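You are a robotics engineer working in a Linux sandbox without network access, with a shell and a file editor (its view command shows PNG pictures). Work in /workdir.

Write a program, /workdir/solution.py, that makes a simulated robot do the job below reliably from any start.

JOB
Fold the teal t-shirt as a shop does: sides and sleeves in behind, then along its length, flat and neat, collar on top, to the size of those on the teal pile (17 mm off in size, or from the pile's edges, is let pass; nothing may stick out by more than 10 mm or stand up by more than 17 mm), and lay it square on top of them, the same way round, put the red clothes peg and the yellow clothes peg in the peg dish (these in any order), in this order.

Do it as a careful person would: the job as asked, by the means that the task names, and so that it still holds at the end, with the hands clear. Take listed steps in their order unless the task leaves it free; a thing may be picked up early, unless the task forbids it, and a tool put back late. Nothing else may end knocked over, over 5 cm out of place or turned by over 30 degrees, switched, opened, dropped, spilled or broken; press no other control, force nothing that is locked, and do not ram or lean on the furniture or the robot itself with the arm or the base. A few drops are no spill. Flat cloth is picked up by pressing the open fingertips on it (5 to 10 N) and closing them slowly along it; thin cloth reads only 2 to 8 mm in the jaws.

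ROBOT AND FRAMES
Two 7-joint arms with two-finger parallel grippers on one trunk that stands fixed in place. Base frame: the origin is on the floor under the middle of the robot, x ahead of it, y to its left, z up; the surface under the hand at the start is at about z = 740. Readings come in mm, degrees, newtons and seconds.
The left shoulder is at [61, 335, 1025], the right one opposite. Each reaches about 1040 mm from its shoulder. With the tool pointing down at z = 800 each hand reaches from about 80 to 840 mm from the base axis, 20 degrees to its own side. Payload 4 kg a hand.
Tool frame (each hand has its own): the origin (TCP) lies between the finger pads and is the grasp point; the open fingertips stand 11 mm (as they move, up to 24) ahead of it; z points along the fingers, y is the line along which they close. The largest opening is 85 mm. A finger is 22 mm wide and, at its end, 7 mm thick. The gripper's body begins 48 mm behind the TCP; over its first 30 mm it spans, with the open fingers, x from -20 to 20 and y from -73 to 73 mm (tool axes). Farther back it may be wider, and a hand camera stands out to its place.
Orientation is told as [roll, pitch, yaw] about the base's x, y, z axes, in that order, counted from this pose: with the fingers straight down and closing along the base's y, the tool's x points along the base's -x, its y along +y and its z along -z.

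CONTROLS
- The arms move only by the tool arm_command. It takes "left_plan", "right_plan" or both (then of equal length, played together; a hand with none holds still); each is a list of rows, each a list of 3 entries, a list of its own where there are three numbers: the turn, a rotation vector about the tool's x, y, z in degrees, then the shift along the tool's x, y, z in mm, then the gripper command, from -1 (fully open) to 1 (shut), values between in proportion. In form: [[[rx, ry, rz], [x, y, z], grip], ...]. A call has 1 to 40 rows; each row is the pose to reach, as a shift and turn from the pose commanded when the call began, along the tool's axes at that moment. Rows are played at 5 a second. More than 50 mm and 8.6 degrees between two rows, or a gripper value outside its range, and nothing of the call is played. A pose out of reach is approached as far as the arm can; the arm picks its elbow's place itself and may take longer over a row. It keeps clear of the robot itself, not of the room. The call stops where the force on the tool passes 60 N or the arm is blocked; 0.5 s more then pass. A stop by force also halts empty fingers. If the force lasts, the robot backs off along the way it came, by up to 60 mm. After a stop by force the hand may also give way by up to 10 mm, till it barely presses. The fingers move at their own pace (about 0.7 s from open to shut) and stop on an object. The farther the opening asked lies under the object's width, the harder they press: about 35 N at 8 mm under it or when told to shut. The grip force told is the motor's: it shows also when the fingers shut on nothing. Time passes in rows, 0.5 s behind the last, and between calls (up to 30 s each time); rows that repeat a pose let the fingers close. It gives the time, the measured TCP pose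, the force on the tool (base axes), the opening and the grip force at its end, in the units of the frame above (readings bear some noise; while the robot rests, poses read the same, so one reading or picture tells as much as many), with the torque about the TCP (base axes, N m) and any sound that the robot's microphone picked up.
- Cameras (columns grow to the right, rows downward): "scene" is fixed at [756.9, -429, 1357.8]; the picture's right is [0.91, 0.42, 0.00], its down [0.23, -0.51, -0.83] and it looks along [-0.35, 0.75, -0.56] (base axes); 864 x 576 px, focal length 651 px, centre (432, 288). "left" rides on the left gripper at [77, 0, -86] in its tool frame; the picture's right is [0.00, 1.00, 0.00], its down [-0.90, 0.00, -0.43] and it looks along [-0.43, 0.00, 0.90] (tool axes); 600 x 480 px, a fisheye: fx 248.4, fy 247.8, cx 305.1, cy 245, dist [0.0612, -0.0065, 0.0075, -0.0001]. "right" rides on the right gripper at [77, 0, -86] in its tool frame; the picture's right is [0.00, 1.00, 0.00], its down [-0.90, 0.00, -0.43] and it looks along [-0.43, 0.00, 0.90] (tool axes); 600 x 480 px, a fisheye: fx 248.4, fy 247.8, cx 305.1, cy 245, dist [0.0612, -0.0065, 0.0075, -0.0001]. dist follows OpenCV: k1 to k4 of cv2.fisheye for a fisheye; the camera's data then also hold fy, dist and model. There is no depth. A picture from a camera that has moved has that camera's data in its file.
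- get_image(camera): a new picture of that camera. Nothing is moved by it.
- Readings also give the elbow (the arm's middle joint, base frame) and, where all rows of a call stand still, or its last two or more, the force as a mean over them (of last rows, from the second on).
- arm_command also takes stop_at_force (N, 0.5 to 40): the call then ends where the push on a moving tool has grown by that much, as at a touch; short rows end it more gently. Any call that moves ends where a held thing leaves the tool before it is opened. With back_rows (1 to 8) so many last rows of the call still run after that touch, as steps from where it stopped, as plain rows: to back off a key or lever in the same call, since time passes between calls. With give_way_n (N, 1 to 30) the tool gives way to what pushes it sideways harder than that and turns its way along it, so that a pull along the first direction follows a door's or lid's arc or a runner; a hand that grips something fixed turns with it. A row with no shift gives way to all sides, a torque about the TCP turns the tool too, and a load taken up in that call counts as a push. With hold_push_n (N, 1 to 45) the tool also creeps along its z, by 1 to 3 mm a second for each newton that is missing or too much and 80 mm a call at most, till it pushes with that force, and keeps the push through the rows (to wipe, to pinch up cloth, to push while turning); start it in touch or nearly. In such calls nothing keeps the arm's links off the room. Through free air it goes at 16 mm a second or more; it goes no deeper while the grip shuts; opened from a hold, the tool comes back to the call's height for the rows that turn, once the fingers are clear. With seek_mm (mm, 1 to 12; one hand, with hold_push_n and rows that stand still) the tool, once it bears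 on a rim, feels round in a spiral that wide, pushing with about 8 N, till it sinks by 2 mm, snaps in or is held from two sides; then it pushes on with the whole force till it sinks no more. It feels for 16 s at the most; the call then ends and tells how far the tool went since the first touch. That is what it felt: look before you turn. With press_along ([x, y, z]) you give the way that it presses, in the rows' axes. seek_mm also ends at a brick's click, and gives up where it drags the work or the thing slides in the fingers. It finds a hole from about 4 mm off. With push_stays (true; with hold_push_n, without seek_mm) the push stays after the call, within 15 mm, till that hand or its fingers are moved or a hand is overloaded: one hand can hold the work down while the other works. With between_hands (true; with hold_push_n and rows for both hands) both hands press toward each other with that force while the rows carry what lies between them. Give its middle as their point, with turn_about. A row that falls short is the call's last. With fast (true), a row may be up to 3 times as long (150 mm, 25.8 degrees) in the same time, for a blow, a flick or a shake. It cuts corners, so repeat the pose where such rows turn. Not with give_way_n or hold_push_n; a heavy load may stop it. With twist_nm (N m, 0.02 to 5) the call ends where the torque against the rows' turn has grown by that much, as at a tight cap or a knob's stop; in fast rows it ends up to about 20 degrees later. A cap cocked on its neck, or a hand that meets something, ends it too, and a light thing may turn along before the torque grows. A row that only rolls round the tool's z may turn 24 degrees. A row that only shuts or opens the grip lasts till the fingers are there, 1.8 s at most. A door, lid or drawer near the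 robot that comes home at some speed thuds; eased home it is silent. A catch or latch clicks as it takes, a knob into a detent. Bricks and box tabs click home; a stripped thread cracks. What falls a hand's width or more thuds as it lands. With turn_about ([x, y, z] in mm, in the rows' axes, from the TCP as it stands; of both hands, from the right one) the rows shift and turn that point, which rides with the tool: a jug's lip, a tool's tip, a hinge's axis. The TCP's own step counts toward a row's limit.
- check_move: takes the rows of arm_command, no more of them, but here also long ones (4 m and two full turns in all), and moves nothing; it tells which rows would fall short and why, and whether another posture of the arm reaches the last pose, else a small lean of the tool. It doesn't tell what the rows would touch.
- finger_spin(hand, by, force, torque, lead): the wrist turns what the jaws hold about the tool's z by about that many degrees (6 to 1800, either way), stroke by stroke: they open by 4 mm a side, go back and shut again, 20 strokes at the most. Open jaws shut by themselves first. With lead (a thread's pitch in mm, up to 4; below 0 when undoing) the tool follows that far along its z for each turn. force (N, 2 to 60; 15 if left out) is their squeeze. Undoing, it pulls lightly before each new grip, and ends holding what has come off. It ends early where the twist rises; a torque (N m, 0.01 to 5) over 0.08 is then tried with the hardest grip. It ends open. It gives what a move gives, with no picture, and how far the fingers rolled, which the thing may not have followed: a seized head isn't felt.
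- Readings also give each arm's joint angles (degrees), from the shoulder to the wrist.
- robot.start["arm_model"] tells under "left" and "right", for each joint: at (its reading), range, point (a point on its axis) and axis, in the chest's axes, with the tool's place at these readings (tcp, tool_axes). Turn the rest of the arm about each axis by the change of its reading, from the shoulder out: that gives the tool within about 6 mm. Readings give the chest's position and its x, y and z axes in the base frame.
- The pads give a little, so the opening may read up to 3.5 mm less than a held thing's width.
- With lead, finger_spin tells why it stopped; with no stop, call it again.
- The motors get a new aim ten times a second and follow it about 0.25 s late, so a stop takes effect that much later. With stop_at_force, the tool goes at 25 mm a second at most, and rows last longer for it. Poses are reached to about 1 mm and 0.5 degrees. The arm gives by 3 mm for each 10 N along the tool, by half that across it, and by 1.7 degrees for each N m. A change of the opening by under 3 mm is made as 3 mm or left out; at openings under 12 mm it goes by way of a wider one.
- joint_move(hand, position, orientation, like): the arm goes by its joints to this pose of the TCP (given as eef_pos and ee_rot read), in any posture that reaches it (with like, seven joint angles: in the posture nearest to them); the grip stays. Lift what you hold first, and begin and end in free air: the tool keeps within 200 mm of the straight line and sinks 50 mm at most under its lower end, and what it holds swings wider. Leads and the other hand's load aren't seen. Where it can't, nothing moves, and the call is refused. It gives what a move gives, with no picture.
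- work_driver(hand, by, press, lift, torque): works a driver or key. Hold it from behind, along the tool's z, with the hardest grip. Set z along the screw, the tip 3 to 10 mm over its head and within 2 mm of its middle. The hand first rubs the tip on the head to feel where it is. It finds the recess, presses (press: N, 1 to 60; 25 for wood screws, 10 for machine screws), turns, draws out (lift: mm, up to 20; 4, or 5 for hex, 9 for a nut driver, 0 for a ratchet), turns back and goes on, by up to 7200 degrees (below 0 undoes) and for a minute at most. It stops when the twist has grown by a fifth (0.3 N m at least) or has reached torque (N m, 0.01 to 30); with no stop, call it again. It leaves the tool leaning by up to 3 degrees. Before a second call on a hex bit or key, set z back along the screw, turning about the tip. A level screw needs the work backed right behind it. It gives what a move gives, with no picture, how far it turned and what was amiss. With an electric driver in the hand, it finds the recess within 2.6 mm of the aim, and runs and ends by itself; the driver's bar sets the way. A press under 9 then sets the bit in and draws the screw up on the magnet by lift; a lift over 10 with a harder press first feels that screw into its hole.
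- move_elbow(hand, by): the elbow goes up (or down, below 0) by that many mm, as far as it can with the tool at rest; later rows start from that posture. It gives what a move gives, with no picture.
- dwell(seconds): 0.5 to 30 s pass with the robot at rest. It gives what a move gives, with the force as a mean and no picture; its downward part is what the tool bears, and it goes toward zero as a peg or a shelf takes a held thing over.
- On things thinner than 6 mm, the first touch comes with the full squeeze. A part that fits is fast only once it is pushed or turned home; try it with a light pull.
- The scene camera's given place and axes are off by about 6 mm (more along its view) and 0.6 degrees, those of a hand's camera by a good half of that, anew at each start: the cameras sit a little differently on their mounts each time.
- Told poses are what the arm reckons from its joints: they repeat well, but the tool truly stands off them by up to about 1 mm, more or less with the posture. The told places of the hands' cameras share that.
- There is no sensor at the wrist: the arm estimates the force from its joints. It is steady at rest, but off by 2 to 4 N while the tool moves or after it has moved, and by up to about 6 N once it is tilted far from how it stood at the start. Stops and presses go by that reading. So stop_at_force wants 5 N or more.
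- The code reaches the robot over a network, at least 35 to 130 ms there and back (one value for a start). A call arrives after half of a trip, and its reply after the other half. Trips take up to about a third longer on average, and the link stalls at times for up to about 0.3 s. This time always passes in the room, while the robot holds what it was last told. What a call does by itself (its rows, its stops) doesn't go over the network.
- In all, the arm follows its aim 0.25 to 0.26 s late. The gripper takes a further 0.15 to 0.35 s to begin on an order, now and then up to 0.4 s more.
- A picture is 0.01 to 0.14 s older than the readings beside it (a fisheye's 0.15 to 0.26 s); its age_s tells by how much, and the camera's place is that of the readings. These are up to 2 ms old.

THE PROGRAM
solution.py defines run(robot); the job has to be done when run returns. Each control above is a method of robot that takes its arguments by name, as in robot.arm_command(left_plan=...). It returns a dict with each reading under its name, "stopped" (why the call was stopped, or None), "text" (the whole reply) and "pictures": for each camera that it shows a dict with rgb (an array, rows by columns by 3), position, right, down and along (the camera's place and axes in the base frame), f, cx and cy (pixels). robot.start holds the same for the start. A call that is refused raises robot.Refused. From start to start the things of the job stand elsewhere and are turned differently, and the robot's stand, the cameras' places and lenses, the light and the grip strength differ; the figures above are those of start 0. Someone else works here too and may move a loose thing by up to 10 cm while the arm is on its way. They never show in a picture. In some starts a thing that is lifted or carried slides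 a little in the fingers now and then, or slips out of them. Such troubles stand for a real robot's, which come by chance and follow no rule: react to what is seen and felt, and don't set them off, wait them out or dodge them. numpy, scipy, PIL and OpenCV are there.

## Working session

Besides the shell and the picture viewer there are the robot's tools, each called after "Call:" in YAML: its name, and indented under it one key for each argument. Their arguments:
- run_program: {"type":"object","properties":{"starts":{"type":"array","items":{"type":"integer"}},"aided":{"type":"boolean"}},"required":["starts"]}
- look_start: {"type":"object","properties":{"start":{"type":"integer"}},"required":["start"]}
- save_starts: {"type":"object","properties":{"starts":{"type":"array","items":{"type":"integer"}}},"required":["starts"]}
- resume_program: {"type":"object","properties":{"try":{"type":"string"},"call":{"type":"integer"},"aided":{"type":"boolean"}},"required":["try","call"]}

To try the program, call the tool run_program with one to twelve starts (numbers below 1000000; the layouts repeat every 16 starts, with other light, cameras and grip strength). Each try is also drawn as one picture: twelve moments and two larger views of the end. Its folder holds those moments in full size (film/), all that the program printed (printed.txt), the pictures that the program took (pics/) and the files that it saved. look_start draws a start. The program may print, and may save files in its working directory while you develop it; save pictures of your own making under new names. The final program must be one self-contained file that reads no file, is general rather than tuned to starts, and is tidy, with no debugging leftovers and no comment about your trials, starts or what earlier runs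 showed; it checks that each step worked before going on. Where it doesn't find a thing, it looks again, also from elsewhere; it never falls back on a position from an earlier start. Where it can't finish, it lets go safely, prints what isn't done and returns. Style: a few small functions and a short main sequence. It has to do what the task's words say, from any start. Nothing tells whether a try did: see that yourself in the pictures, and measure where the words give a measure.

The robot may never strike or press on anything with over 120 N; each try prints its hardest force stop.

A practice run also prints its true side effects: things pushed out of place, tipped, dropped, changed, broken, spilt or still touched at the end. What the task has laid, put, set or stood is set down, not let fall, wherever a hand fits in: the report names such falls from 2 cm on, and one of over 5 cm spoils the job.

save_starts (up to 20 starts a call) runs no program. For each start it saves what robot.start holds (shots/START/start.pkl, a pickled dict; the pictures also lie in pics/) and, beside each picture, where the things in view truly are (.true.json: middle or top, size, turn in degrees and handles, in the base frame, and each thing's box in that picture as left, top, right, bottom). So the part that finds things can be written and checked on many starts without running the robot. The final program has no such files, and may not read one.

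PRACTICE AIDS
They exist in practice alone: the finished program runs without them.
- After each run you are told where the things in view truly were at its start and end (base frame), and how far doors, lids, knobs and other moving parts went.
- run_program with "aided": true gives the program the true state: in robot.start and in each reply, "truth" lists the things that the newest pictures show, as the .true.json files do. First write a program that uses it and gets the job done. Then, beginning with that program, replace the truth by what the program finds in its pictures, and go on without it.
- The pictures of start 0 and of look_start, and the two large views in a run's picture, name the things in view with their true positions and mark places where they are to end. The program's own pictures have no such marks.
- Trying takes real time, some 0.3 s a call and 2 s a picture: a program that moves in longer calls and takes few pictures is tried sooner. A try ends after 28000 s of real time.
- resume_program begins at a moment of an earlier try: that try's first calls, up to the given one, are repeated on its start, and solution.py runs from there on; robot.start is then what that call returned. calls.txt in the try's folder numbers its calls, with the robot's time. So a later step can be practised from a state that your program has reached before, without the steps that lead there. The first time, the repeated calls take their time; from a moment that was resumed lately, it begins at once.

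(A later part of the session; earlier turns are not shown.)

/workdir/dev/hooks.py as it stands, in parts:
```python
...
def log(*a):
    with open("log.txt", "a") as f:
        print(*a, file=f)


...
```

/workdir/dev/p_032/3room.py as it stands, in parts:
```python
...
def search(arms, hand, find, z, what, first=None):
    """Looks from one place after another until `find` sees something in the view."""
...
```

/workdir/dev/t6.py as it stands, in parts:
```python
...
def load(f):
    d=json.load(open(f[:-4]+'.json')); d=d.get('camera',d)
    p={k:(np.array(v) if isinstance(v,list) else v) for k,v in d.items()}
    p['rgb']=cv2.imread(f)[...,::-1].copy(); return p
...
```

View /workdir/pics/m.png

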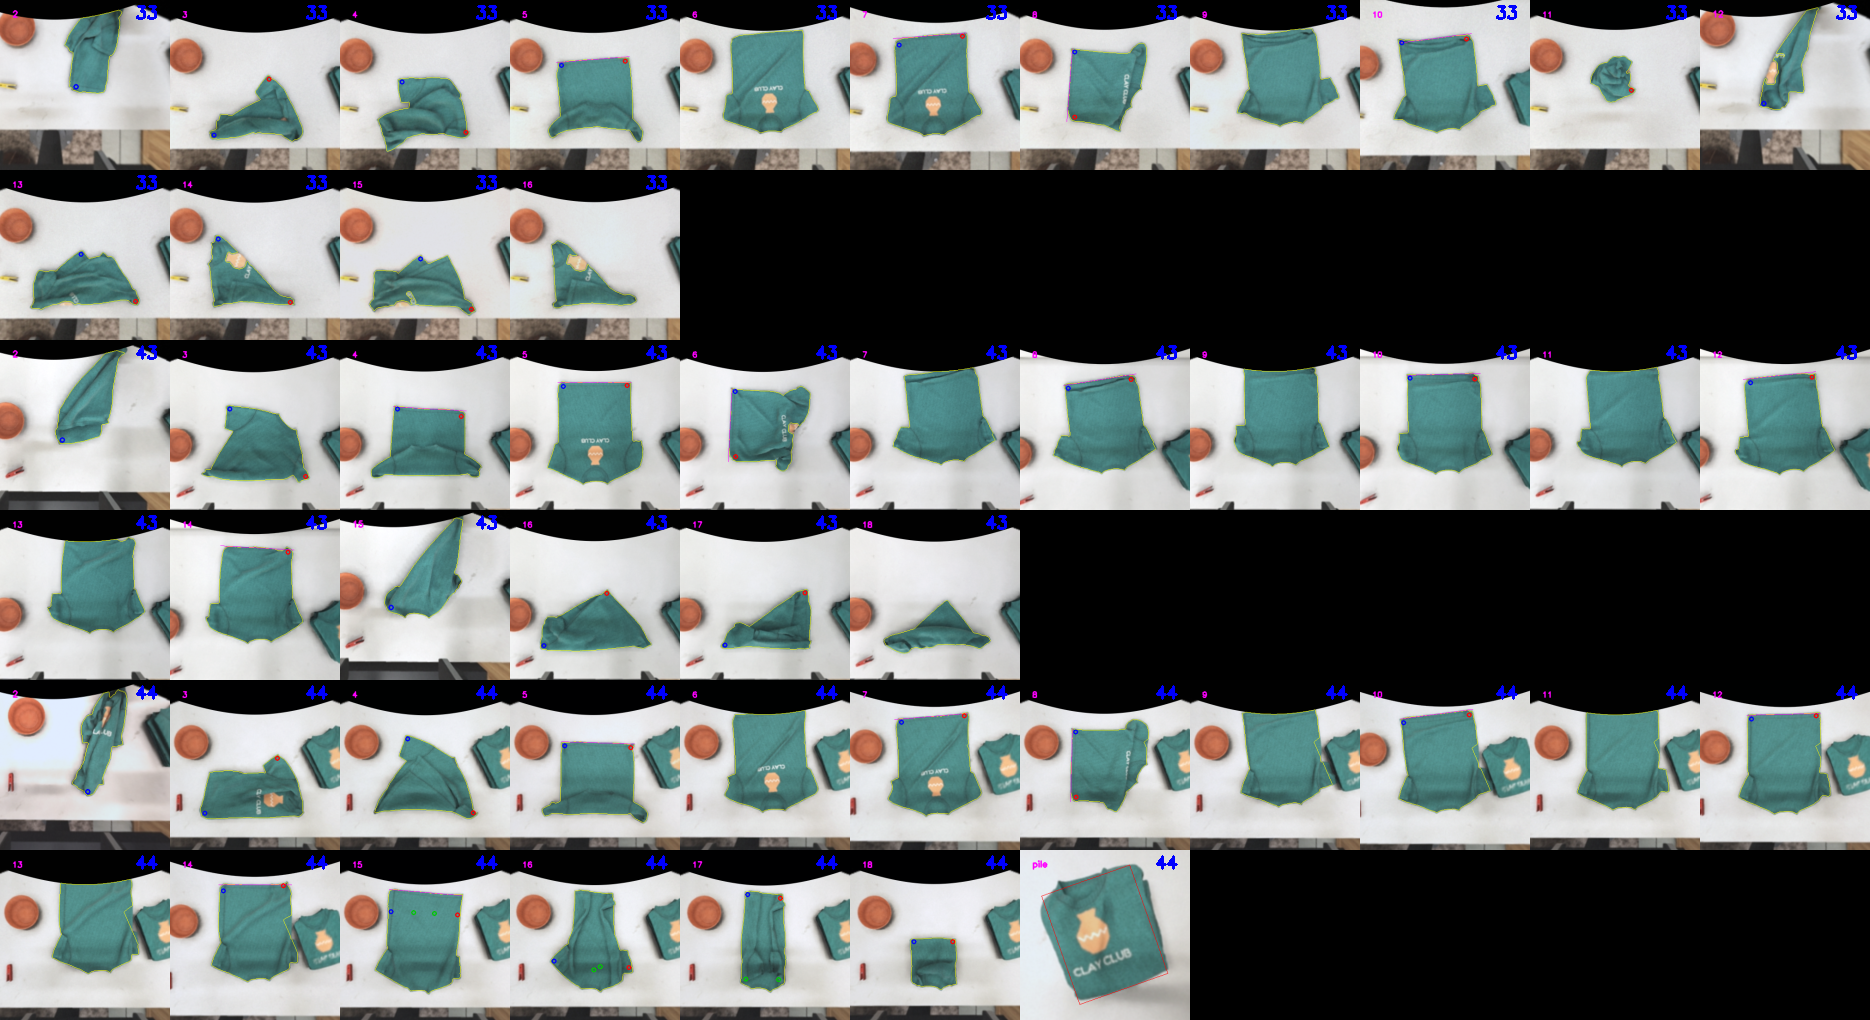

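```bash
cd /workdir; for k in 32 34 35 36 37 38 39 44 46 47; do python - $k <<'E'
import sys,re,pickle,glob
k=sys.argv[1]; t=open(f'runs/035_start{k}/log.txt').read(); t=t[t.index('## fold_sides'):]
st=pickle.load(open(glob.glob(f'runs/035_start{k}/state_*_fold_sides.pkl')[0],'rb')); h=st['args'][0][2]; h=(h+180)%360-180
rows=re.findall(r' ([LR]) n\d+ \[(\d+), (-?\d+), (738|736), (\d+), (-?\d+), (-?\d+), 0, (-?\d+)\] err \S+ w (\S+) F (\[.*?\])',t)[:2]
print(k,'head %.0f'%h,[(r[0],'rel %.0f'%(int(r[4])-180-h),'lean',r[5],r[6],'w',r[8],r[9]) for r in rows],re.search(r"own_corners': (\[\[.*?\], \[.*?\])",t[t.index('## folds'):]).group(1))
E
done; python - <<'E'
import cv2,glob,numpy as np
ims=[]
for k in (32,35,36,37,39,44,46,47):
    f=sorted(glob.glob(f'/workdir/runs/035_start{k}/dbg_*.png'))[-4 if k!=47 else -3]
    im=cv2.imread(f); ims.append(cv2.resize(im[90:250,140:300],(400,400),interpolation=cv2.INTER_CUBIC))
cv2.imwrite('/workdir/pics/m.png',np.vstack([np.hstack(ims[:4]),np.hstack(ims[4:])]))
E
```

```text
32 head 4 [('R', 'rel 2', 'lean', '6', '1', 'w', '3.9', '[0, 2, 1]'), ('L', 'rel -4', 'lean', '0', '0', 'w', '3.7', '[0, 0, 6]')] [[-12, 29], [-16, -40]
34 head -4 [('R', 'rel 1', 'lean', '0', '0', 'w', '2.9', '[0, 0, 1]'), ('L', 'rel -2', 'lean', '0', '0', 'w', '2.3', '[0, -2, 5]')] [[4, 55], [-17, -35]
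35 head 5 [('R', 'rel 1', 'lean', '0', '0', 'w', '5.3', '[0, 2, 6]'), ('L', 'rel -3', 'lean', '0', '0', 'w', '2.1', '[1, 2, 3]')] [[-9, 48], [-13, -15]
36 head -0 [('R', 'rel 2', 'lean', '0', '0', 'w', '2.9', '[1, 0, 4]'), ('L', 'rel -2', 'lean', '0', '0', 'w', '2.2', '[-2, 0, 2]')] [[3, 30], [-30, -65]
37 head 8 [('R', 'rel -0', 'lean', '0', '0', 'w', '4.0', '[-3, 0, 2]'), ('L', 'rel -4', 'lean', '0', '0', 'w', '4.8', '[2, 0, 8]')] [[-10, 27], [-36, -71]
38 head -3 [('R', 'rel 1', 'lean', '0', '0', 'w', '3.6', '[0, 3, 6]'), ('L', 'rel -3', 'lean', '0', '0', 'w', '2.7', '[-1, 0, 3]')] [[-1, 20], [-24, -45]
39 head -3 [('R', 'rel 2', 'lean', '0', '0', 'w', '3.1', '[0, 2, 6]'), ('L', 'rel -2', 'lean', '0', '0', 'w', '4.9', '[-2, 0, 8]')] [[-6, 35], [-81, -77]
44 head -2 [('R', 'rel -2', 'lean', '0', '0', 'w', '4.4', '[-3, 2, 7]'), ('L', 'rel -5', 'lean', '0', '0', 'w', '2.5', '[0, -1, 5]')] [[5, 39], [-48, -72]
46 head 1 [('R', 'rel 2', 'lean', '0', '0', 'w', '4.8', '[-1, 1, 4]'), ('L', 'rel -6', 'lean', '0', '0', 'w', '5.2', '[-1, -1, 5]')] [[-8, 22], [-39, -62]
47 head 3 [('R', 'rel 2', 'lean', '0', '0', 'w', '3.6', '[1, 1, 6]'), ('L', 'rel -5', 'lean', '0', '0', 'w', '2.4', '[1, 2, 5]')] [[-19, 67], [-58, -90]
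```

View /workdir/pics/m.png

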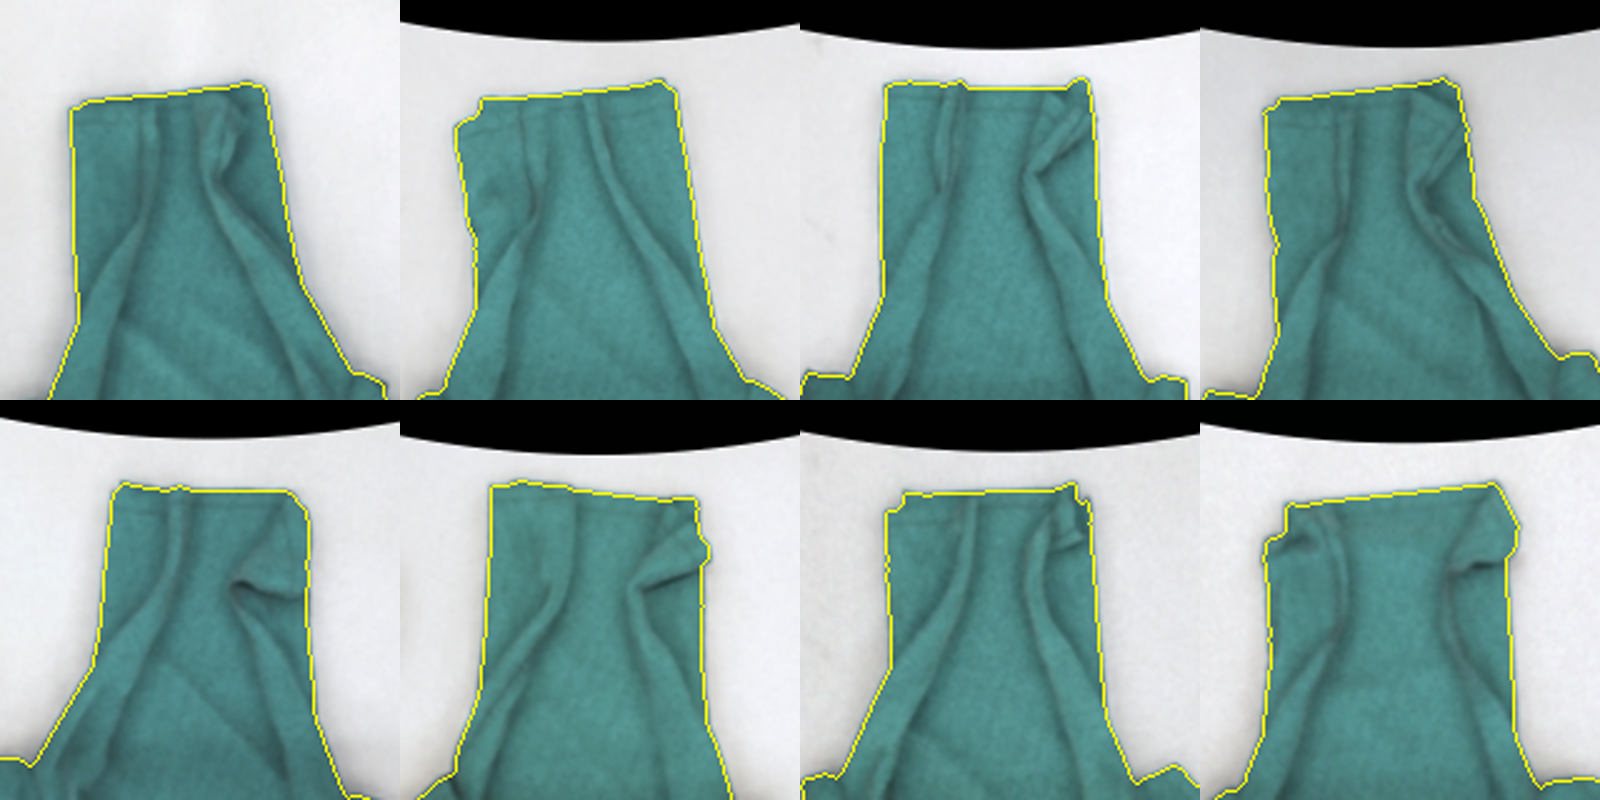

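```bash
cd /workdir; wc -l dev/p/*; cat dev/p/0head* dev/p/1arms*
```

```text
   48 dev/p/0head.py
  196 dev/p/1arms.py
  216 dev/p/2see.py
   94 dev/p/3room.py
  131 dev/p/4cloth.py
  116 dev/p/5spread.py
  197 dev/p/6fold.py
   84 dev/p/7pegs.py
   26 dev/p/8main.py
 1108 total
"""Fold the teal t-shirt, lay it on the teal pile, then put the red and the yellow peg in the dish.

Lengths are in mm and angles in degrees, in the robot's base frame.
"""
from collections import namedtuple

import cv2
import numpy as np
from scipy.optimize import least_squares
from scipy.spatial.transform import Rotation

TABLE = 740.0
HANDS = ("left", "right")
SIDE = {"left": 1, "right": -1}


class Trouble(Exception):
    """A step did not work out."""


def unit(heading):
    return np.stack([np.cos(np.radians(heading)), np.sin(np.radians(heading))], -1)


def heading_of(v):
    return np.degrees(np.arctan2(v[1], v[0]))


def wrapped(angle, period=360):
    return (angle + period / 2) % period - period / 2


def size(v):
    return np.linalg.norm(v, axis=-1)


class Frame:
    """A place and a heading on the table; its own coordinates run ahead and to the left."""

    def __init__(self, origin, heading):
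        self.origin, self.heading = np.array(origin, float), heading
        self.ahead, self.left = unit(heading), unit(heading + 90)

    def base(self, points):
        return self.origin + np.asarray(points) @ [self.ahead, self.left]

    def own(self, points):
        return (np.asarray(points) - self.origin) @ np.transpose([self.ahead, self.left])


# ---------------------------------------------------------------- moving the arms

# A hand's pose: the point held at the fingertips, the yaw, the lean of the fingers toward x and y,
# the opening, and where that point lies across the fingers' width.
PLACE, ATTITUDE, LEAN = slice(0, 3), slice(3, 6), slice(4, 6)
Z, YAW, GAP, EDGE = 2, 3, 6, 7
DOWN = np.diag([-1.0, 1.0, -1.0])
SHOULDER = {hand: np.array([60.0, 333.0 * SIDE[hand], 1025.0]) for hand in HANDS}
REST = {hand: np.array([440.0, 480.0 * SIDE[hand], 1020.0]) for hand in HANDS}
REST_JOINTS = [-21, 15, 0, 95, 0, 70, 21]
UPPER_ARM, FOREARM, WRIST_TO_TIP = 421.0, 314.0, 333.0
# Balls that enclose a hand and its camera: back from the fingertips, toward the camera, radius.
HAND_BALLS = np.array([[55, 0, 22], [115, 0, 48], [190, 0, 48], [260, 0, 48], [333, 0, 52], [112, 85, 30], [190, 75, 30]])
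RADII = np.r_[HAND_BALLS[:, 2], 50, 50, 55]
LEANS = np.array([(x, y) for x in range(-84, 85, 6) for y in range(-84, 85, 6)], float)


def tool_axes(attitude):
    yaw, x, y = np.transpose(attitude)
    lean = Rotation.from_rotvec(np.stack([y, -x, 0 * x], -1), degrees=True)
    return (lean * Rotation.from_rotvec(np.stack([0 * x, 0 * x, yaw], -1), degrees=True)).as_matrix() @ DOWN


def attitude_of(axes, yaw_near):
    lean = unit(heading_of(axes[:, 2])) * np.degrees(np.arccos(np.clip(-axes[2, 2], -1, 1)))
    flat = Rotation.from_rotvec([-lean[1], lean[0], 0], degrees=True).as_matrix() @ axes @ DOWN
    return np.r_[yaw_near + wrapped(heading_of(flat[:, 0]) - yaw_near), lean]


def tcp_of(pose):
    fingertips = np.sqrt(57.5 ** 2 - (pose[GAP] / 2 - 5.5) ** 2) - 33
    return pose[PLACE] - tool_axes(pose[ATTITUDE]) @ [pose[EDGE], 0, fingertips]


def bearing(hand, place):
    return heading_of(np.asarray(place)[:2] - SHOULDER[hand][:2])


def arm_shapes(hand, place, attitudes):
    """For each attitude: the balls that enclose the arm, and by how much it is beyond its joints' easy range."""
    axes = tool_axes(attitudes)
    balls = place - axes[:, None, :, 2] * HAND_BALLS[:, :1] + axes[:, None, :, 0] * HAND_BALLS[:, 1:2]
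    wrist = place - axes[:, :, 2] * WRIST_TO_TIP
    span = size(wrist - SHOULDER[hand])[:, None]
    along = (wrist - SHOULDER[hand]) / span
    up = [0, 0, 1] - along * along[:, 2:]
    bend = np.arccos(np.clip((span ** 2 + FOREARM ** 2 - UPPER_ARM ** 2) / (2 * span * FOREARM), -1, 1))
    up /= size(up)[:, None]
    forearm, under = np.cos(bend) * along - np.sin(bend) * up, -np.sin(bend) * along - np.cos(bend) * up
    wrist_bend, wrist_droop = (np.degrees(np.arccos(np.clip((way * axes[:, :, 2]).sum(1), -1, 1))) for way in (forearm, under))
    strain = np.max([0 * wrist_bend, span[:, 0] - 706, 300 - span[:, 0], 3 * (wrist_bend - 106), 2 * (wrist_droop - 76)], 0)
    arm = wrist[:, None] - forearm[:, None] * FOREARM * np.array([[1 / 3], [2 / 3], [1]])
    return np.concatenate([balls, arm], 1), strain


class Arms:
    """Both arms, moved by the points at their fingertips; the hands lean as reach and room demand."""

    def __init__(self, robot):
        self.robot, self.reading, self.pose = robot, robot.start, {}
        self.room, self.camera_offset = None, {hand: np.zeros(3) for hand in HANDS}
        for hand in HANDS:
            roll = SIDE[hand] * self.reading[hand + "_joint angles"][6]
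            self.pose[hand] = np.array([0, 0, 0, 180 - roll + bearing(hand, self.reading[hand + "_eef_pos"]), 0, 0, self.opening(hand), 0])
            self.take_reading(hand)

    def opening(self, hand):
        return min(85.0, self.reading[hand + "_grip_width"])

    def holds(self, hand):
        return self.pose[hand][GAP] == 0 and self.opening(hand) > 0.6

    def take_reading(self, hand):
        pose = self.pose[hand]
        axes = Rotation.from_euler("xyz", self.reading[hand + "_ee_rot"], degrees=True).as_matrix() @ DOWN
        pose[ATTITUDE] = attitude_of(axes, pose[YAW])
        pose[PLACE] += self.reading[hand + "_eef_pos"] - tcp_of(pose)

    def play(self, paths, pace=45, **options):
        """Runs through a list of poses for each hand; False if the arms were stopped or fell short."""
        rows, last = [], {hand: self.pose[hand] for hand in paths}
        for poses in zip(*paths.values()):
            goal = dict(zip(paths, poses))
            steps = max(max(size(tcp_of(goal[h]) - tcp_of(last[h])) / pace, 1,
                            (abs(goal[h][YAW] - last[h][YAW]) + size(goal[h][LEAN] - last[h][LEAN])) / 8.2) for h in paths)
            for t in np.linspace(0, 1, int(np.ceil(steps)) + 1)[1:]:
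                rows.append({h: last[h] + (goal[h] - last[h]) * t for h in paths})
            last = goal
        return all(self.send(rows[i:i + 40], **options) for i in range(0, len(rows), 40))

    def send(self, rows, **options):
        plans = {}
        for hand in rows[0]:
            origin, axes = tcp_of(self.pose[hand]), tool_axes(self.pose[hand][ATTITUDE])
            plans[hand + "_plan"] = [[Rotation.from_matrix(axes.T @ tool_axes(row[hand][ATTITUDE])).as_rotvec(degrees=True).tolist(),
                                      (axes.T @ (tcp_of(row[hand]) - origin)).tolist(),
                                      float(np.clip(1 - row[hand][GAP] / 42.5, -1, 1))] for row in rows]
        self.reading = self.robot.arm_command(**plans, **options)
        arrived = not self.reading["stopped"]
        for hand, pose in rows[-1].items():
            arrived &= size(tcp_of(pose) - self.reading[hand + "_eef_pos"]) < 9 + 0.5 * size(self.reading[hand + "_force"])
        for hand, pose in rows[-1].items():
            if arrived:
                self.pose[hand] = pose.copy()
            else:
                self.pose[hand][YAW] = (self.pose[hand][YAW] + pose[YAW]) / 2
                self.pose[hand][GAP] = max(self.pose[hand][GAP], pose[GAP])
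                self.take_reading(hand)
        return arrived

    def choose(self, places, choices):
        """Picks for each hand the cheapest of its (attitudes, costs) that reaches its place and keeps clear."""
        shapes, costs = {}, {}
        for hand in HANDS:
            attitudes, cost = choices.get(hand, (self.pose[hand][None, ATTITUDE], 0))
            shapes[hand], strain = arm_shapes(hand, places.get(hand, self.pose[hand][PLACE]), attitudes)
            free = self.room.distance(shapes[hand]) if self.room else shapes[hand][..., 2] - TABLE
            costs[hand] = cost + 60 * strain ** 2 + 30 * np.maximum(RADII + 6 - free, 0).max(1) ** 2
        best = {hand: np.argmin(costs[hand]) for hand in HANDS}
        for weight in (0.02, 0.1, 0.5, 3, 3):
            for hand, other in (HANDS, HANDS[::-1]):
                apart = size(shapes[hand][:, :, None] - shapes[other][best[other]]) - RADII[:, None] - RADII
                best[hand] = np.argmin(costs[hand] + weight * np.maximum(95 - apart.min((1, 2)), 0) ** 2)
        return {hand: choices[hand][0][best[hand]] for hand in choices}

    def route(self, ways, attitudes=None, gap=None):
        """Poses along a list of places for each hand, turning evenly toward the wished attitudes."""
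        paths = {hand: [] for hand in ways}
        count = len(next(iter(ways.values())))
        for k in range(count):
            choices = {}
            for hand in ways:
                now = self.pose[hand][ATTITUDE]
                wish = now + (np.array((attitudes or {}).get(hand, [now[0], 0, 0])) - now) * (k + 1) / count
                choices[hand] = (wish + np.c_[0 * LEANS[:, 0], LEANS], size(LEANS) ** 2)
            places = {hand: np.array(ways[hand][k], float) for hand in ways}
            for hand, attitude in self.choose(places, choices).items():
                paths[hand].append(np.r_[places[hand], attitude, self.pose[hand][GAP] if gap is None else gap, self.pose[hand][EDGE]])
        return paths

    def move(self, ways, attitudes=None, gap=None, **options):
        return self.play(self.route(ways, attitudes, gap), **options)

    def travel(self, places, attitudes=None, gap=None):
        """Takes empty hands to their places, high above the things on the table."""
        ways = {}
        for hand, place in places.items():
            start = np.maximum(self.pose[hand][PLACE], [-np.inf, -np.inf, TABLE + 110])
            ways[hand] = np.linspace(start, np.maximum(place, [-np.inf, -np.inf, TABLE + 110]), 4)
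        if not (self.move(ways, attitudes, gap) or self.move({hand: way[-1:] for hand, way in ways.items()}, attitudes, gap)):
            raise Trouble("an arm could not get where it had to")

    def shift(self, hands, steps, **options):
        """Steps of (shift, gap) from where the hands are, without turning them."""
        return self.play({hand: [np.r_[self.pose[hand][PLACE] + shift, self.pose[hand][ATTITUDE], gap, self.pose[hand][EDGE]]
                                 for shift, gap in steps] for hand in hands}, **options)

    def rest(self, *hands):
        """Draws hands back to their own sides, out of the other's way and view."""
        for hand in filter(self.twisted, hands):
            self.untwist(hand)
        places = {hand: REST[hand] for hand in hands if size(REST[hand] - self.pose[hand][PLACE]) > 30}
        if places:
            self.travel(places, {hand: [180, 0, 0] for hand in places})

    def twisted(self, hand):
        """Whether the shoulder or the wrist has turned over, which leaves the joints little range."""
        joints = np.array(self.reading[hand + "_joint angles"])
        return not self.holds(hand) and (np.abs(joints[[0, 2, 4]]).max() > 95 or joints[[1, 5]].min() < 0)

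    def untwist(self, hand):
        if self.pose[hand][Z] < REST[hand][Z] - 30:
            self.move({hand: [np.r_[self.pose[hand][:2], REST[hand][Z]]]})
        try:
            self.reading = self.robot.joint_move(hand=hand, position=REST[hand].tolist(), orientation=[0, 0, 180], like=REST_JOINTS)
        except self.robot.Refused:
            return
        self.pose[hand][YAW] = 180
        self.take_reading(hand)

    def only(self, hand):
        """Clears the way for one hand."""
        self.rest(*(other for other in HANDS if other != hand or self.twisted(hand)))
        return hand

    def look(self, hand, spot, height=350, yaw=180):
        """A picture from above a spot."""
        self.travel({hand: np.r_[spot - unit(yaw - 180) * 100, TABLE + height]}, {hand: [yaw, 0, 0]}, None if self.holds(hand) else 85)
        return self.picture(hand)

    def picture(self, hand):
        picture = dict(self.robot.get_image(camera=hand)["pictures"][hand])
        picture["position"] = picture["position"] + tool_axes(self.pose[hand][ATTITUDE]) @ self.camera_offset[hand]
        return picture
```

```bash
cd /workdir; cat dev/p/4cloth* dev/p/5spread*
```

```text
# ---------------------------------------------------------------- handling cloth

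def hover(arms, spots, facing=None, leans=None, firm=0.15):
    """For each hand, a pose at its spot on the table with both fingertips level; they close across the heading that the hand faces."""
    choices = {}
    for hand, spot in spots.items():
        turn, lean = (values.ravel() for values in np.meshgrid(np.arange(-130, 131, 5.0), np.arange(-15, 61, 3.0)))
        heading = bearing(hand, spot) + turn
        lean = unit(heading) * lean[:, None]
        cost = size(lean - (leans or {}).get(hand, 0)) ** 2 + 0.02 * turn ** 2
        choices[hand] = (np.c_[180 + heading, lean], cost + (firm * (heading - facing[hand]) ** 2 if facing else 0))
    attitudes = arms.choose({hand: np.r_[spot, TABLE + 12] for hand, spot in spots.items()}, choices)
    return {hand: np.r_[spots[hand], TABLE, attitude, 0, -11 * np.clip(attitude[1:] @ unit(attitude[0] - 180) / 15, -1, 1)]
            for hand, attitude in attitudes.items()}


def varied(pose, shift=(0, 0), up=0, gap=0):
    return pose + np.r_[shift, up, 0, 0, 0, gap, 0]


def pinch(arms, spots, facing=None, leans=None, firm=0.15, gap=32, floor=-1.5):
    """Presses the fingertips on the cloth, down to `floor` above the table, and shuts them."""
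    poses = hover(arms, spots, facing, leans, firm)
    arms.travel({hand: np.r_[spot, TABLE + floor + 110] for hand, spot in spots.items()}, {hand: poses[hand][ATTITUDE] for hand in spots}, gap)
    for depth in (floor, floor - 2.5):
        steps = ((30, gap), (10, gap), (2, gap), (0, gap), (0, gap / 2), (0, 0))
        arms.play({hand: [varied(pose, up=depth + above, gap=opening) for above, opening in steps] for hand, pose in poses.items()})
        poses = {hand: pose for hand, pose in poses.items() if not arms.holds(hand) or arms.opening(hand) > 18}
        if not poses:
            return
        arms.shift(poses, [((0, 0, 4), gap)])
    raise Trouble("the fingers missed the cloth")


def carry(arms, ways, attitudes=None, **options):
    if not arms.move(ways, attitudes, **options) or not all(map(arms.holds, ways)):
        raise Trouble("the cloth was lost or an arm was stopped")


def release(arms, edges, gap=28, reach=26):
    """Opens each hand and wipes the pinched-up pleat over, the way in which the cloth's edge lies."""
    arms.shift(edges, [((0, 0, 0), gap)])
    paths = {}
    for hand, way in edges.items():
        closing = unit(heading_of(tool_axes(arms.pose[hand][ATTITUDE])[:, 1]))
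        wipe = closing * np.sign(closing @ way) * reach
        paths[hand] = [varied(arms.pose[hand], wipe * share, up) for share, up in ((0.5, 0), (1, 2), (1.15, 45), (1.15, 60))]
    arms.play(paths)


def put_down(arms, room):
    """Lowers whatever the hands still hold onto the free part of the table, and lets go."""
    holding = [hand for hand in HANDS if arms.holds(hand)]
    for hand in HANDS:
        if hand not in holding:
            arms.shift([hand], [((0, 0, 0), 60), ((0, 0, 50), 60)])
    if len(holding) == 1:
        hand = arms.only(holding[0])
        high = max(arms.pose[hand][Z], TABLE + 150)
        arms.move({hand: [np.r_[arms.pose[hand][:2], high], np.r_[room.centre, high], np.r_[room.centre + [100, 0], TABLE + 40]]})
    elif holding:
        arms.move({hand: [np.r_[arms.pose[hand][:2], TABLE + 30 + 60 * (room.margins(arms.pose[hand][:2]).min() < 30)]] for hand in holding})
    if holding:
        release(arms, dict.fromkeys(holding, np.zeros(2)), 50)


class Hold:
    """One hand, or both with the cloth stretched between them, taken along by their middle."""

    def __init__(self, arms, span=None):
        self.arms, self.hands = arms, [hand for hand in HANDS if arms.holds(hand)]
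        left, right = arms.pose[self.hands[0]][:2], arms.pose[self.hands[-1]][:2]
        self.centre, self.span = (left + right) / 2, span or size(left - right)
        self.heading = wrapped(heading_of(left - right) - 90) if len(self.hands) == 2 else 0

    def through(self, stations, heading=None, attitudes=None, **options):
        """Carries the cloth through (middle, z) stations, turning evenly to a heading."""
        heading = self.heading if heading is None else heading
        headings = np.linspace(self.heading, heading, len(stations) + 1)[1:]
        ways = {hand: [np.r_[centre + unit(h + 90) * SIDE[hand] * self.span / 2, z] for (centre, z), h in zip(stations, headings)]
                for hand in self.hands}
        if attitudes is None:
            middles = {hand: 180 + bearing(hand, ways[hand][-1]) for hand in self.hands}
            attitudes = {hand: [m + np.clip(self.arms.pose[hand][YAW] + heading - self.heading - m, -110, 110), 0, 0] for hand, m in middles.items()}
        carry(self.arms, ways, attitudes, **options)
        self.centre, self.heading = stations[-1][0], heading

    def hoist(self, over, high, attitudes=None):
        """Peels the cloth off the table, so that it ends hanging above `over`."""
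        self.through([(self.centre + (over - self.centre) * along, TABLE + (high - TABLE) * up)
                      for along, up in ((0.05, 0.15), (0.3, 0.4), (0.7, 0.7), (1, 1))], attitudes=attitudes)

    def bring(self, spot, high, heading=None, attitudes=None):
        self.through([(place, high) for place in np.linspace(self.centre, spot, 6)[1:]], heading, attitudes)

    def draw_out(self, touch, way, length, run, end=8, heading=None):
        """Touches the hanging cloth down and lays it along `way`; a run longer than the cloth draws it taut."""
        high = min(run, length)
        stations = [(touch - way * 20, TABLE + length + 30)] * 3 + [(touch, TABLE + length - 5), (touch + way * 12, TABLE + high - 12)]
        stations += [(touch + way * run * t, TABLE + high * (1 - t) + end * t + 16 * np.sin(np.pi * t)) for t in (0.25, 0.5, 0.7, 0.88, 1)]
        self.through(stations, heading, pace=38)

    def let_go(self, way, gap=30):
        release(self.arms, {hand: way + SIDE[hand] * unit(self.heading + 90) for hand in self.hands}, gap)


def fold_over(arms, goals, attitudes=None, rise=0.42, end=8, reach=26):
    """Carries pinched cloth in an arc to its goal, and lets go there."""
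    ways, turns = {}, np.linspace(0, np.pi, 9)[1:, None]
    for hand, goal in goals.items():
        start = arms.pose[hand][:2]
        ways[hand] = np.c_[start + (goal - start) * (1 - np.cos(turns)) / 2, TABLE + end * turns / np.pi + rise * size(goal - start) * np.sin(turns)]
    carry(arms, ways, attitudes or {hand: arms.pose[hand][ATTITUDE] for hand in goals})
    release(arms, dict.fromkeys(goals, goal - start), reach=reach)


def see_shirt(arms, room, spot=None, z=TABLE + 4):
    """A view that shows the whole shirt, and the shirt's outline in it."""
    spot, found = room.centre + [30, 0] if spot is None else spot, None
    for height in (360, 420, 450):
        view = View(arms.look(arms.only("right"), spot, height), spot, z, 440)
        cloths = [cloth for cloth in view.cloth(room.pile) if middle(cloth)[0] > room.near - 60]
        if cloths:
            found = view, cloths[0]
            unseen = view.inside(cloths[0]) & (cv2.dilate(np.uint8(~view.seen), disc(3)) > 0)
            if not unseen.any() and size(middle(cloths[0]) - spot) < 170:
                break
            spot = (cloths[0].min(0) + cloths[0].max(0)) / 2
    return found or search(arms, "right", lambda view: next(((view, cloth) for cloth in view.cloth(room.pile)), None), z, "the t-shirt")


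# ---------------------------------------------------------------- spreading the shirt

def crossing(left, right):
    """How far hands at these two spots are turned from standing side by side before the robot."""
    return wrapped(heading_of(left - right) - 90 - heading_of((left + right) / 2 - [60, 0]))


def grippable(room, outline):
    """A penalty for the points of an outline where the fingers have no room."""
    return -5 * np.maximum(35 - room.margins(outline).min(0), 0) - 5 * np.maximum(room.near + 5 - outline[:, 0], 0)


def take_both_ends(arms, room, cloth):
    """Hangs the shirt from one tip and draws it out in a strip; the other hand takes the strip's free end."""
    far, near = HANDS[::room.side]
    pinch(arms, {arms.only(far): tip_of(cloth, size(cloth - middle(cloth)) + grippable(room, cloth))}, gap=40)
    strip = Frame(room.centre, 22 * room.side)
    hold = Hold(arms)
    hold.hoist(middle(cloth), TABLE + 600)
    hold.bring(strip.base([-220, 0]), TABLE + 600)
    hold.draw_out(strip.base([-200, 0]), strip.ahead, 500, 450, end=45)
    strips = View(arms.look(near, strip.base([-70, 130 * SIDE[near]]), 330), strip.base([-70, 0])).cloth(room.pile)
    if not strips:
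        raise Trouble("the strip of cloth could not be seen")
    pinch(arms, {near: tip_of(strips[0], size(strips[0] - hold.centre) + grippable(room, strips[0]))}, gap=40)


def take_new_tip(arms, room, cloth, held):
    """Takes the tip that hung lowest, and of the two spots just held the one that is farther from it."""
    low = tip_of(cloth, room.hem.own(cloth)[:, 0] + grippable(room, cloth))
    end = max(held, key=lambda spot: size(spot - low))
    end = tip_of(cloth, size(cloth - low) - 2 * np.maximum(size(cloth - end) - 60, 0) + grippable(room, cloth))
    left, right = (low, end) if abs(crossing(low, end)) < 90 else (end, low)
    pinch(arms, {"left": left, "right": right}, gap=40)


def lay_by_tips(arms, room, over=None):
    """Lays the shirt, hanging from two tips, toward the robot; gives the two spots where it was let go."""
    hold = Hold(arms)
    hold.hoist(hold.centre if over is None else over, TABLE + 470)
    hold.bring(room.hem.base([10, 0]), TABLE + 470, room.hem.heading)
    hold.draw_out(room.hem.base([-10, 0]), -room.hem.ahead, 375, 375, end=20)
    held = [arms.pose[hand][:2].copy() for hand in HANDS]
    hold.let_go(-room.hem.ahead, 40)
    return held


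def smooth_hem(arms, hem):
    """Strokes outward over the hem, just above the flat cloth, which unrolls its edge and its corners."""
    poses = hover(arms, {hand: hem.base([30, SIDE[hand] * 140]) for hand in HANDS})
    stroke = ((1, 50), (1, 20), (1, 6.5), (0.75, 6.5), (0.5, 6.5), (0.25, 6.5), (0, 6.5), (0, 50))
    arms.play({hand: [varied(pose, back * (-95 * hem.ahead - SIDE[hand] * 30 * hem.left), up, 44) for back, up in stroke]
               for hand, pose in poses.items()})


def lay_by_hem(arms, room, cloth, hem, front_up):
    """Lays the shirt down by its hem: front down if the hands can take it so, else sideways and front up. Gives the hem's heading."""
    left, right = (hem.base(corner_of(hem.own(cloth), side)) for side in ((-1, 1) if front_up else (1, -1)))
    sideways = abs(crossing(left, right)) > 108
    if sideways:
        left, right = right, left
    spots, heading = {"left": left, "right": right}, 90 * -room.side if sideways else room.hem.heading
    if front_up == sideways:
        turn = heading - wrapped(heading_of(left - right) - 90)
        pinch(arms, spots, {hand: bearing(hand, spot) - turn / 2 for hand, spot in spots.items()}, gap=30)
    else:
        pinch(arms, spots, dict.fromkeys(HANDS, wrapped(hem.heading + 90, 180)), firm=1, gap=32)
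    hold, way = Hold(arms, (size(left - right) + HEM - 30) / 2), unit(heading)
    hold.hoist(hem.base([-200, 0]), TABLE + 530)
    if sideways:
        hold.bring(room.centre + [30, 0] - way * 130, TABLE + 530, heading * 0.6)
        hold.draw_out(room.centre + [30, 0] - way * 110, way, LENGTH - 15, 240, heading=heading)
    else:
        hold.bring(room.hem.base([-LENGTH - 65, 0]), TABLE + 530, heading)
        hold.draw_out(room.hem.base([-LENGTH - 45, 0]), way, LENGTH - 15, LENGTH + 25)
    hold.let_go(way)
    if not sideways:
        smooth_hem(arms, Frame(hold.centre + way * 10, heading))
    return heading


def flat_shirt(room, cloth, hem):
    """The frame of a shirt that lies flat at its place: the middle of its hem, looking away from its neck."""
    own = hem.own(cloth)
    length = -own[:, 0].min()
    body, neck, chest = edges_at(own, (-50, -130, -210)), edges_between(own, -length, 14 - length), edges_between(own, -350, -270)
    if (size(hem.origin - room.hem.origin) < 50 and abs(wrapped(hem.heading - room.hem.heading)) < 10 and -9 < length - LENGTH < 20
            and np.diff(body).min() > HEM - 18 and 70 < np.diff(neck)[0] < 190 and abs(neck.mean()) < 20 and min(chest * [-1, 1]) > HEM / 2 + 15):
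        return centred(hem, [-50, -130, -210, -length, -length], np.r_[body, [neck, neck]])


def spread_shirt(arms, room):
    """Works on the shirt until it lies flat, front down, with its hem at the far side; gives its frame and outline."""
    held, toward, tip_lays, hem_lays = None, None, 0, 0
    for _ in range(30):
        view, cloth = see_shirt(arms, room)
        hem = find_hem(cloth, toward)
        front_up = toward not in (None, room.hem.heading) or view.lettering_on(cloth)
        shirt = hem and not front_up and flat_shirt(room, cloth, hem)
        if shirt:
            return shirt, shirt.own(cloth)
        try:
            if hem and hem_lays < 6:
                held, toward, hem_lays = None, lay_by_hem(arms, room, cloth, hem, front_up), hem_lays + 1
            elif held and tip_lays < 4:
                take_new_tip(arms, room, cloth, held)
                held, tip_lays = lay_by_tips(arms, room, middle(cloth)), tip_lays + 1
            else:
                take_both_ends(arms, room, cloth)
                held, toward, tip_lays, hem_lays = lay_by_tips(arms, room), None, 1, 0
        except Trouble:
            put_down(arms, room)
            held, toward = None, None
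    raise Trouble("the t-shirt would not lie flat")
```

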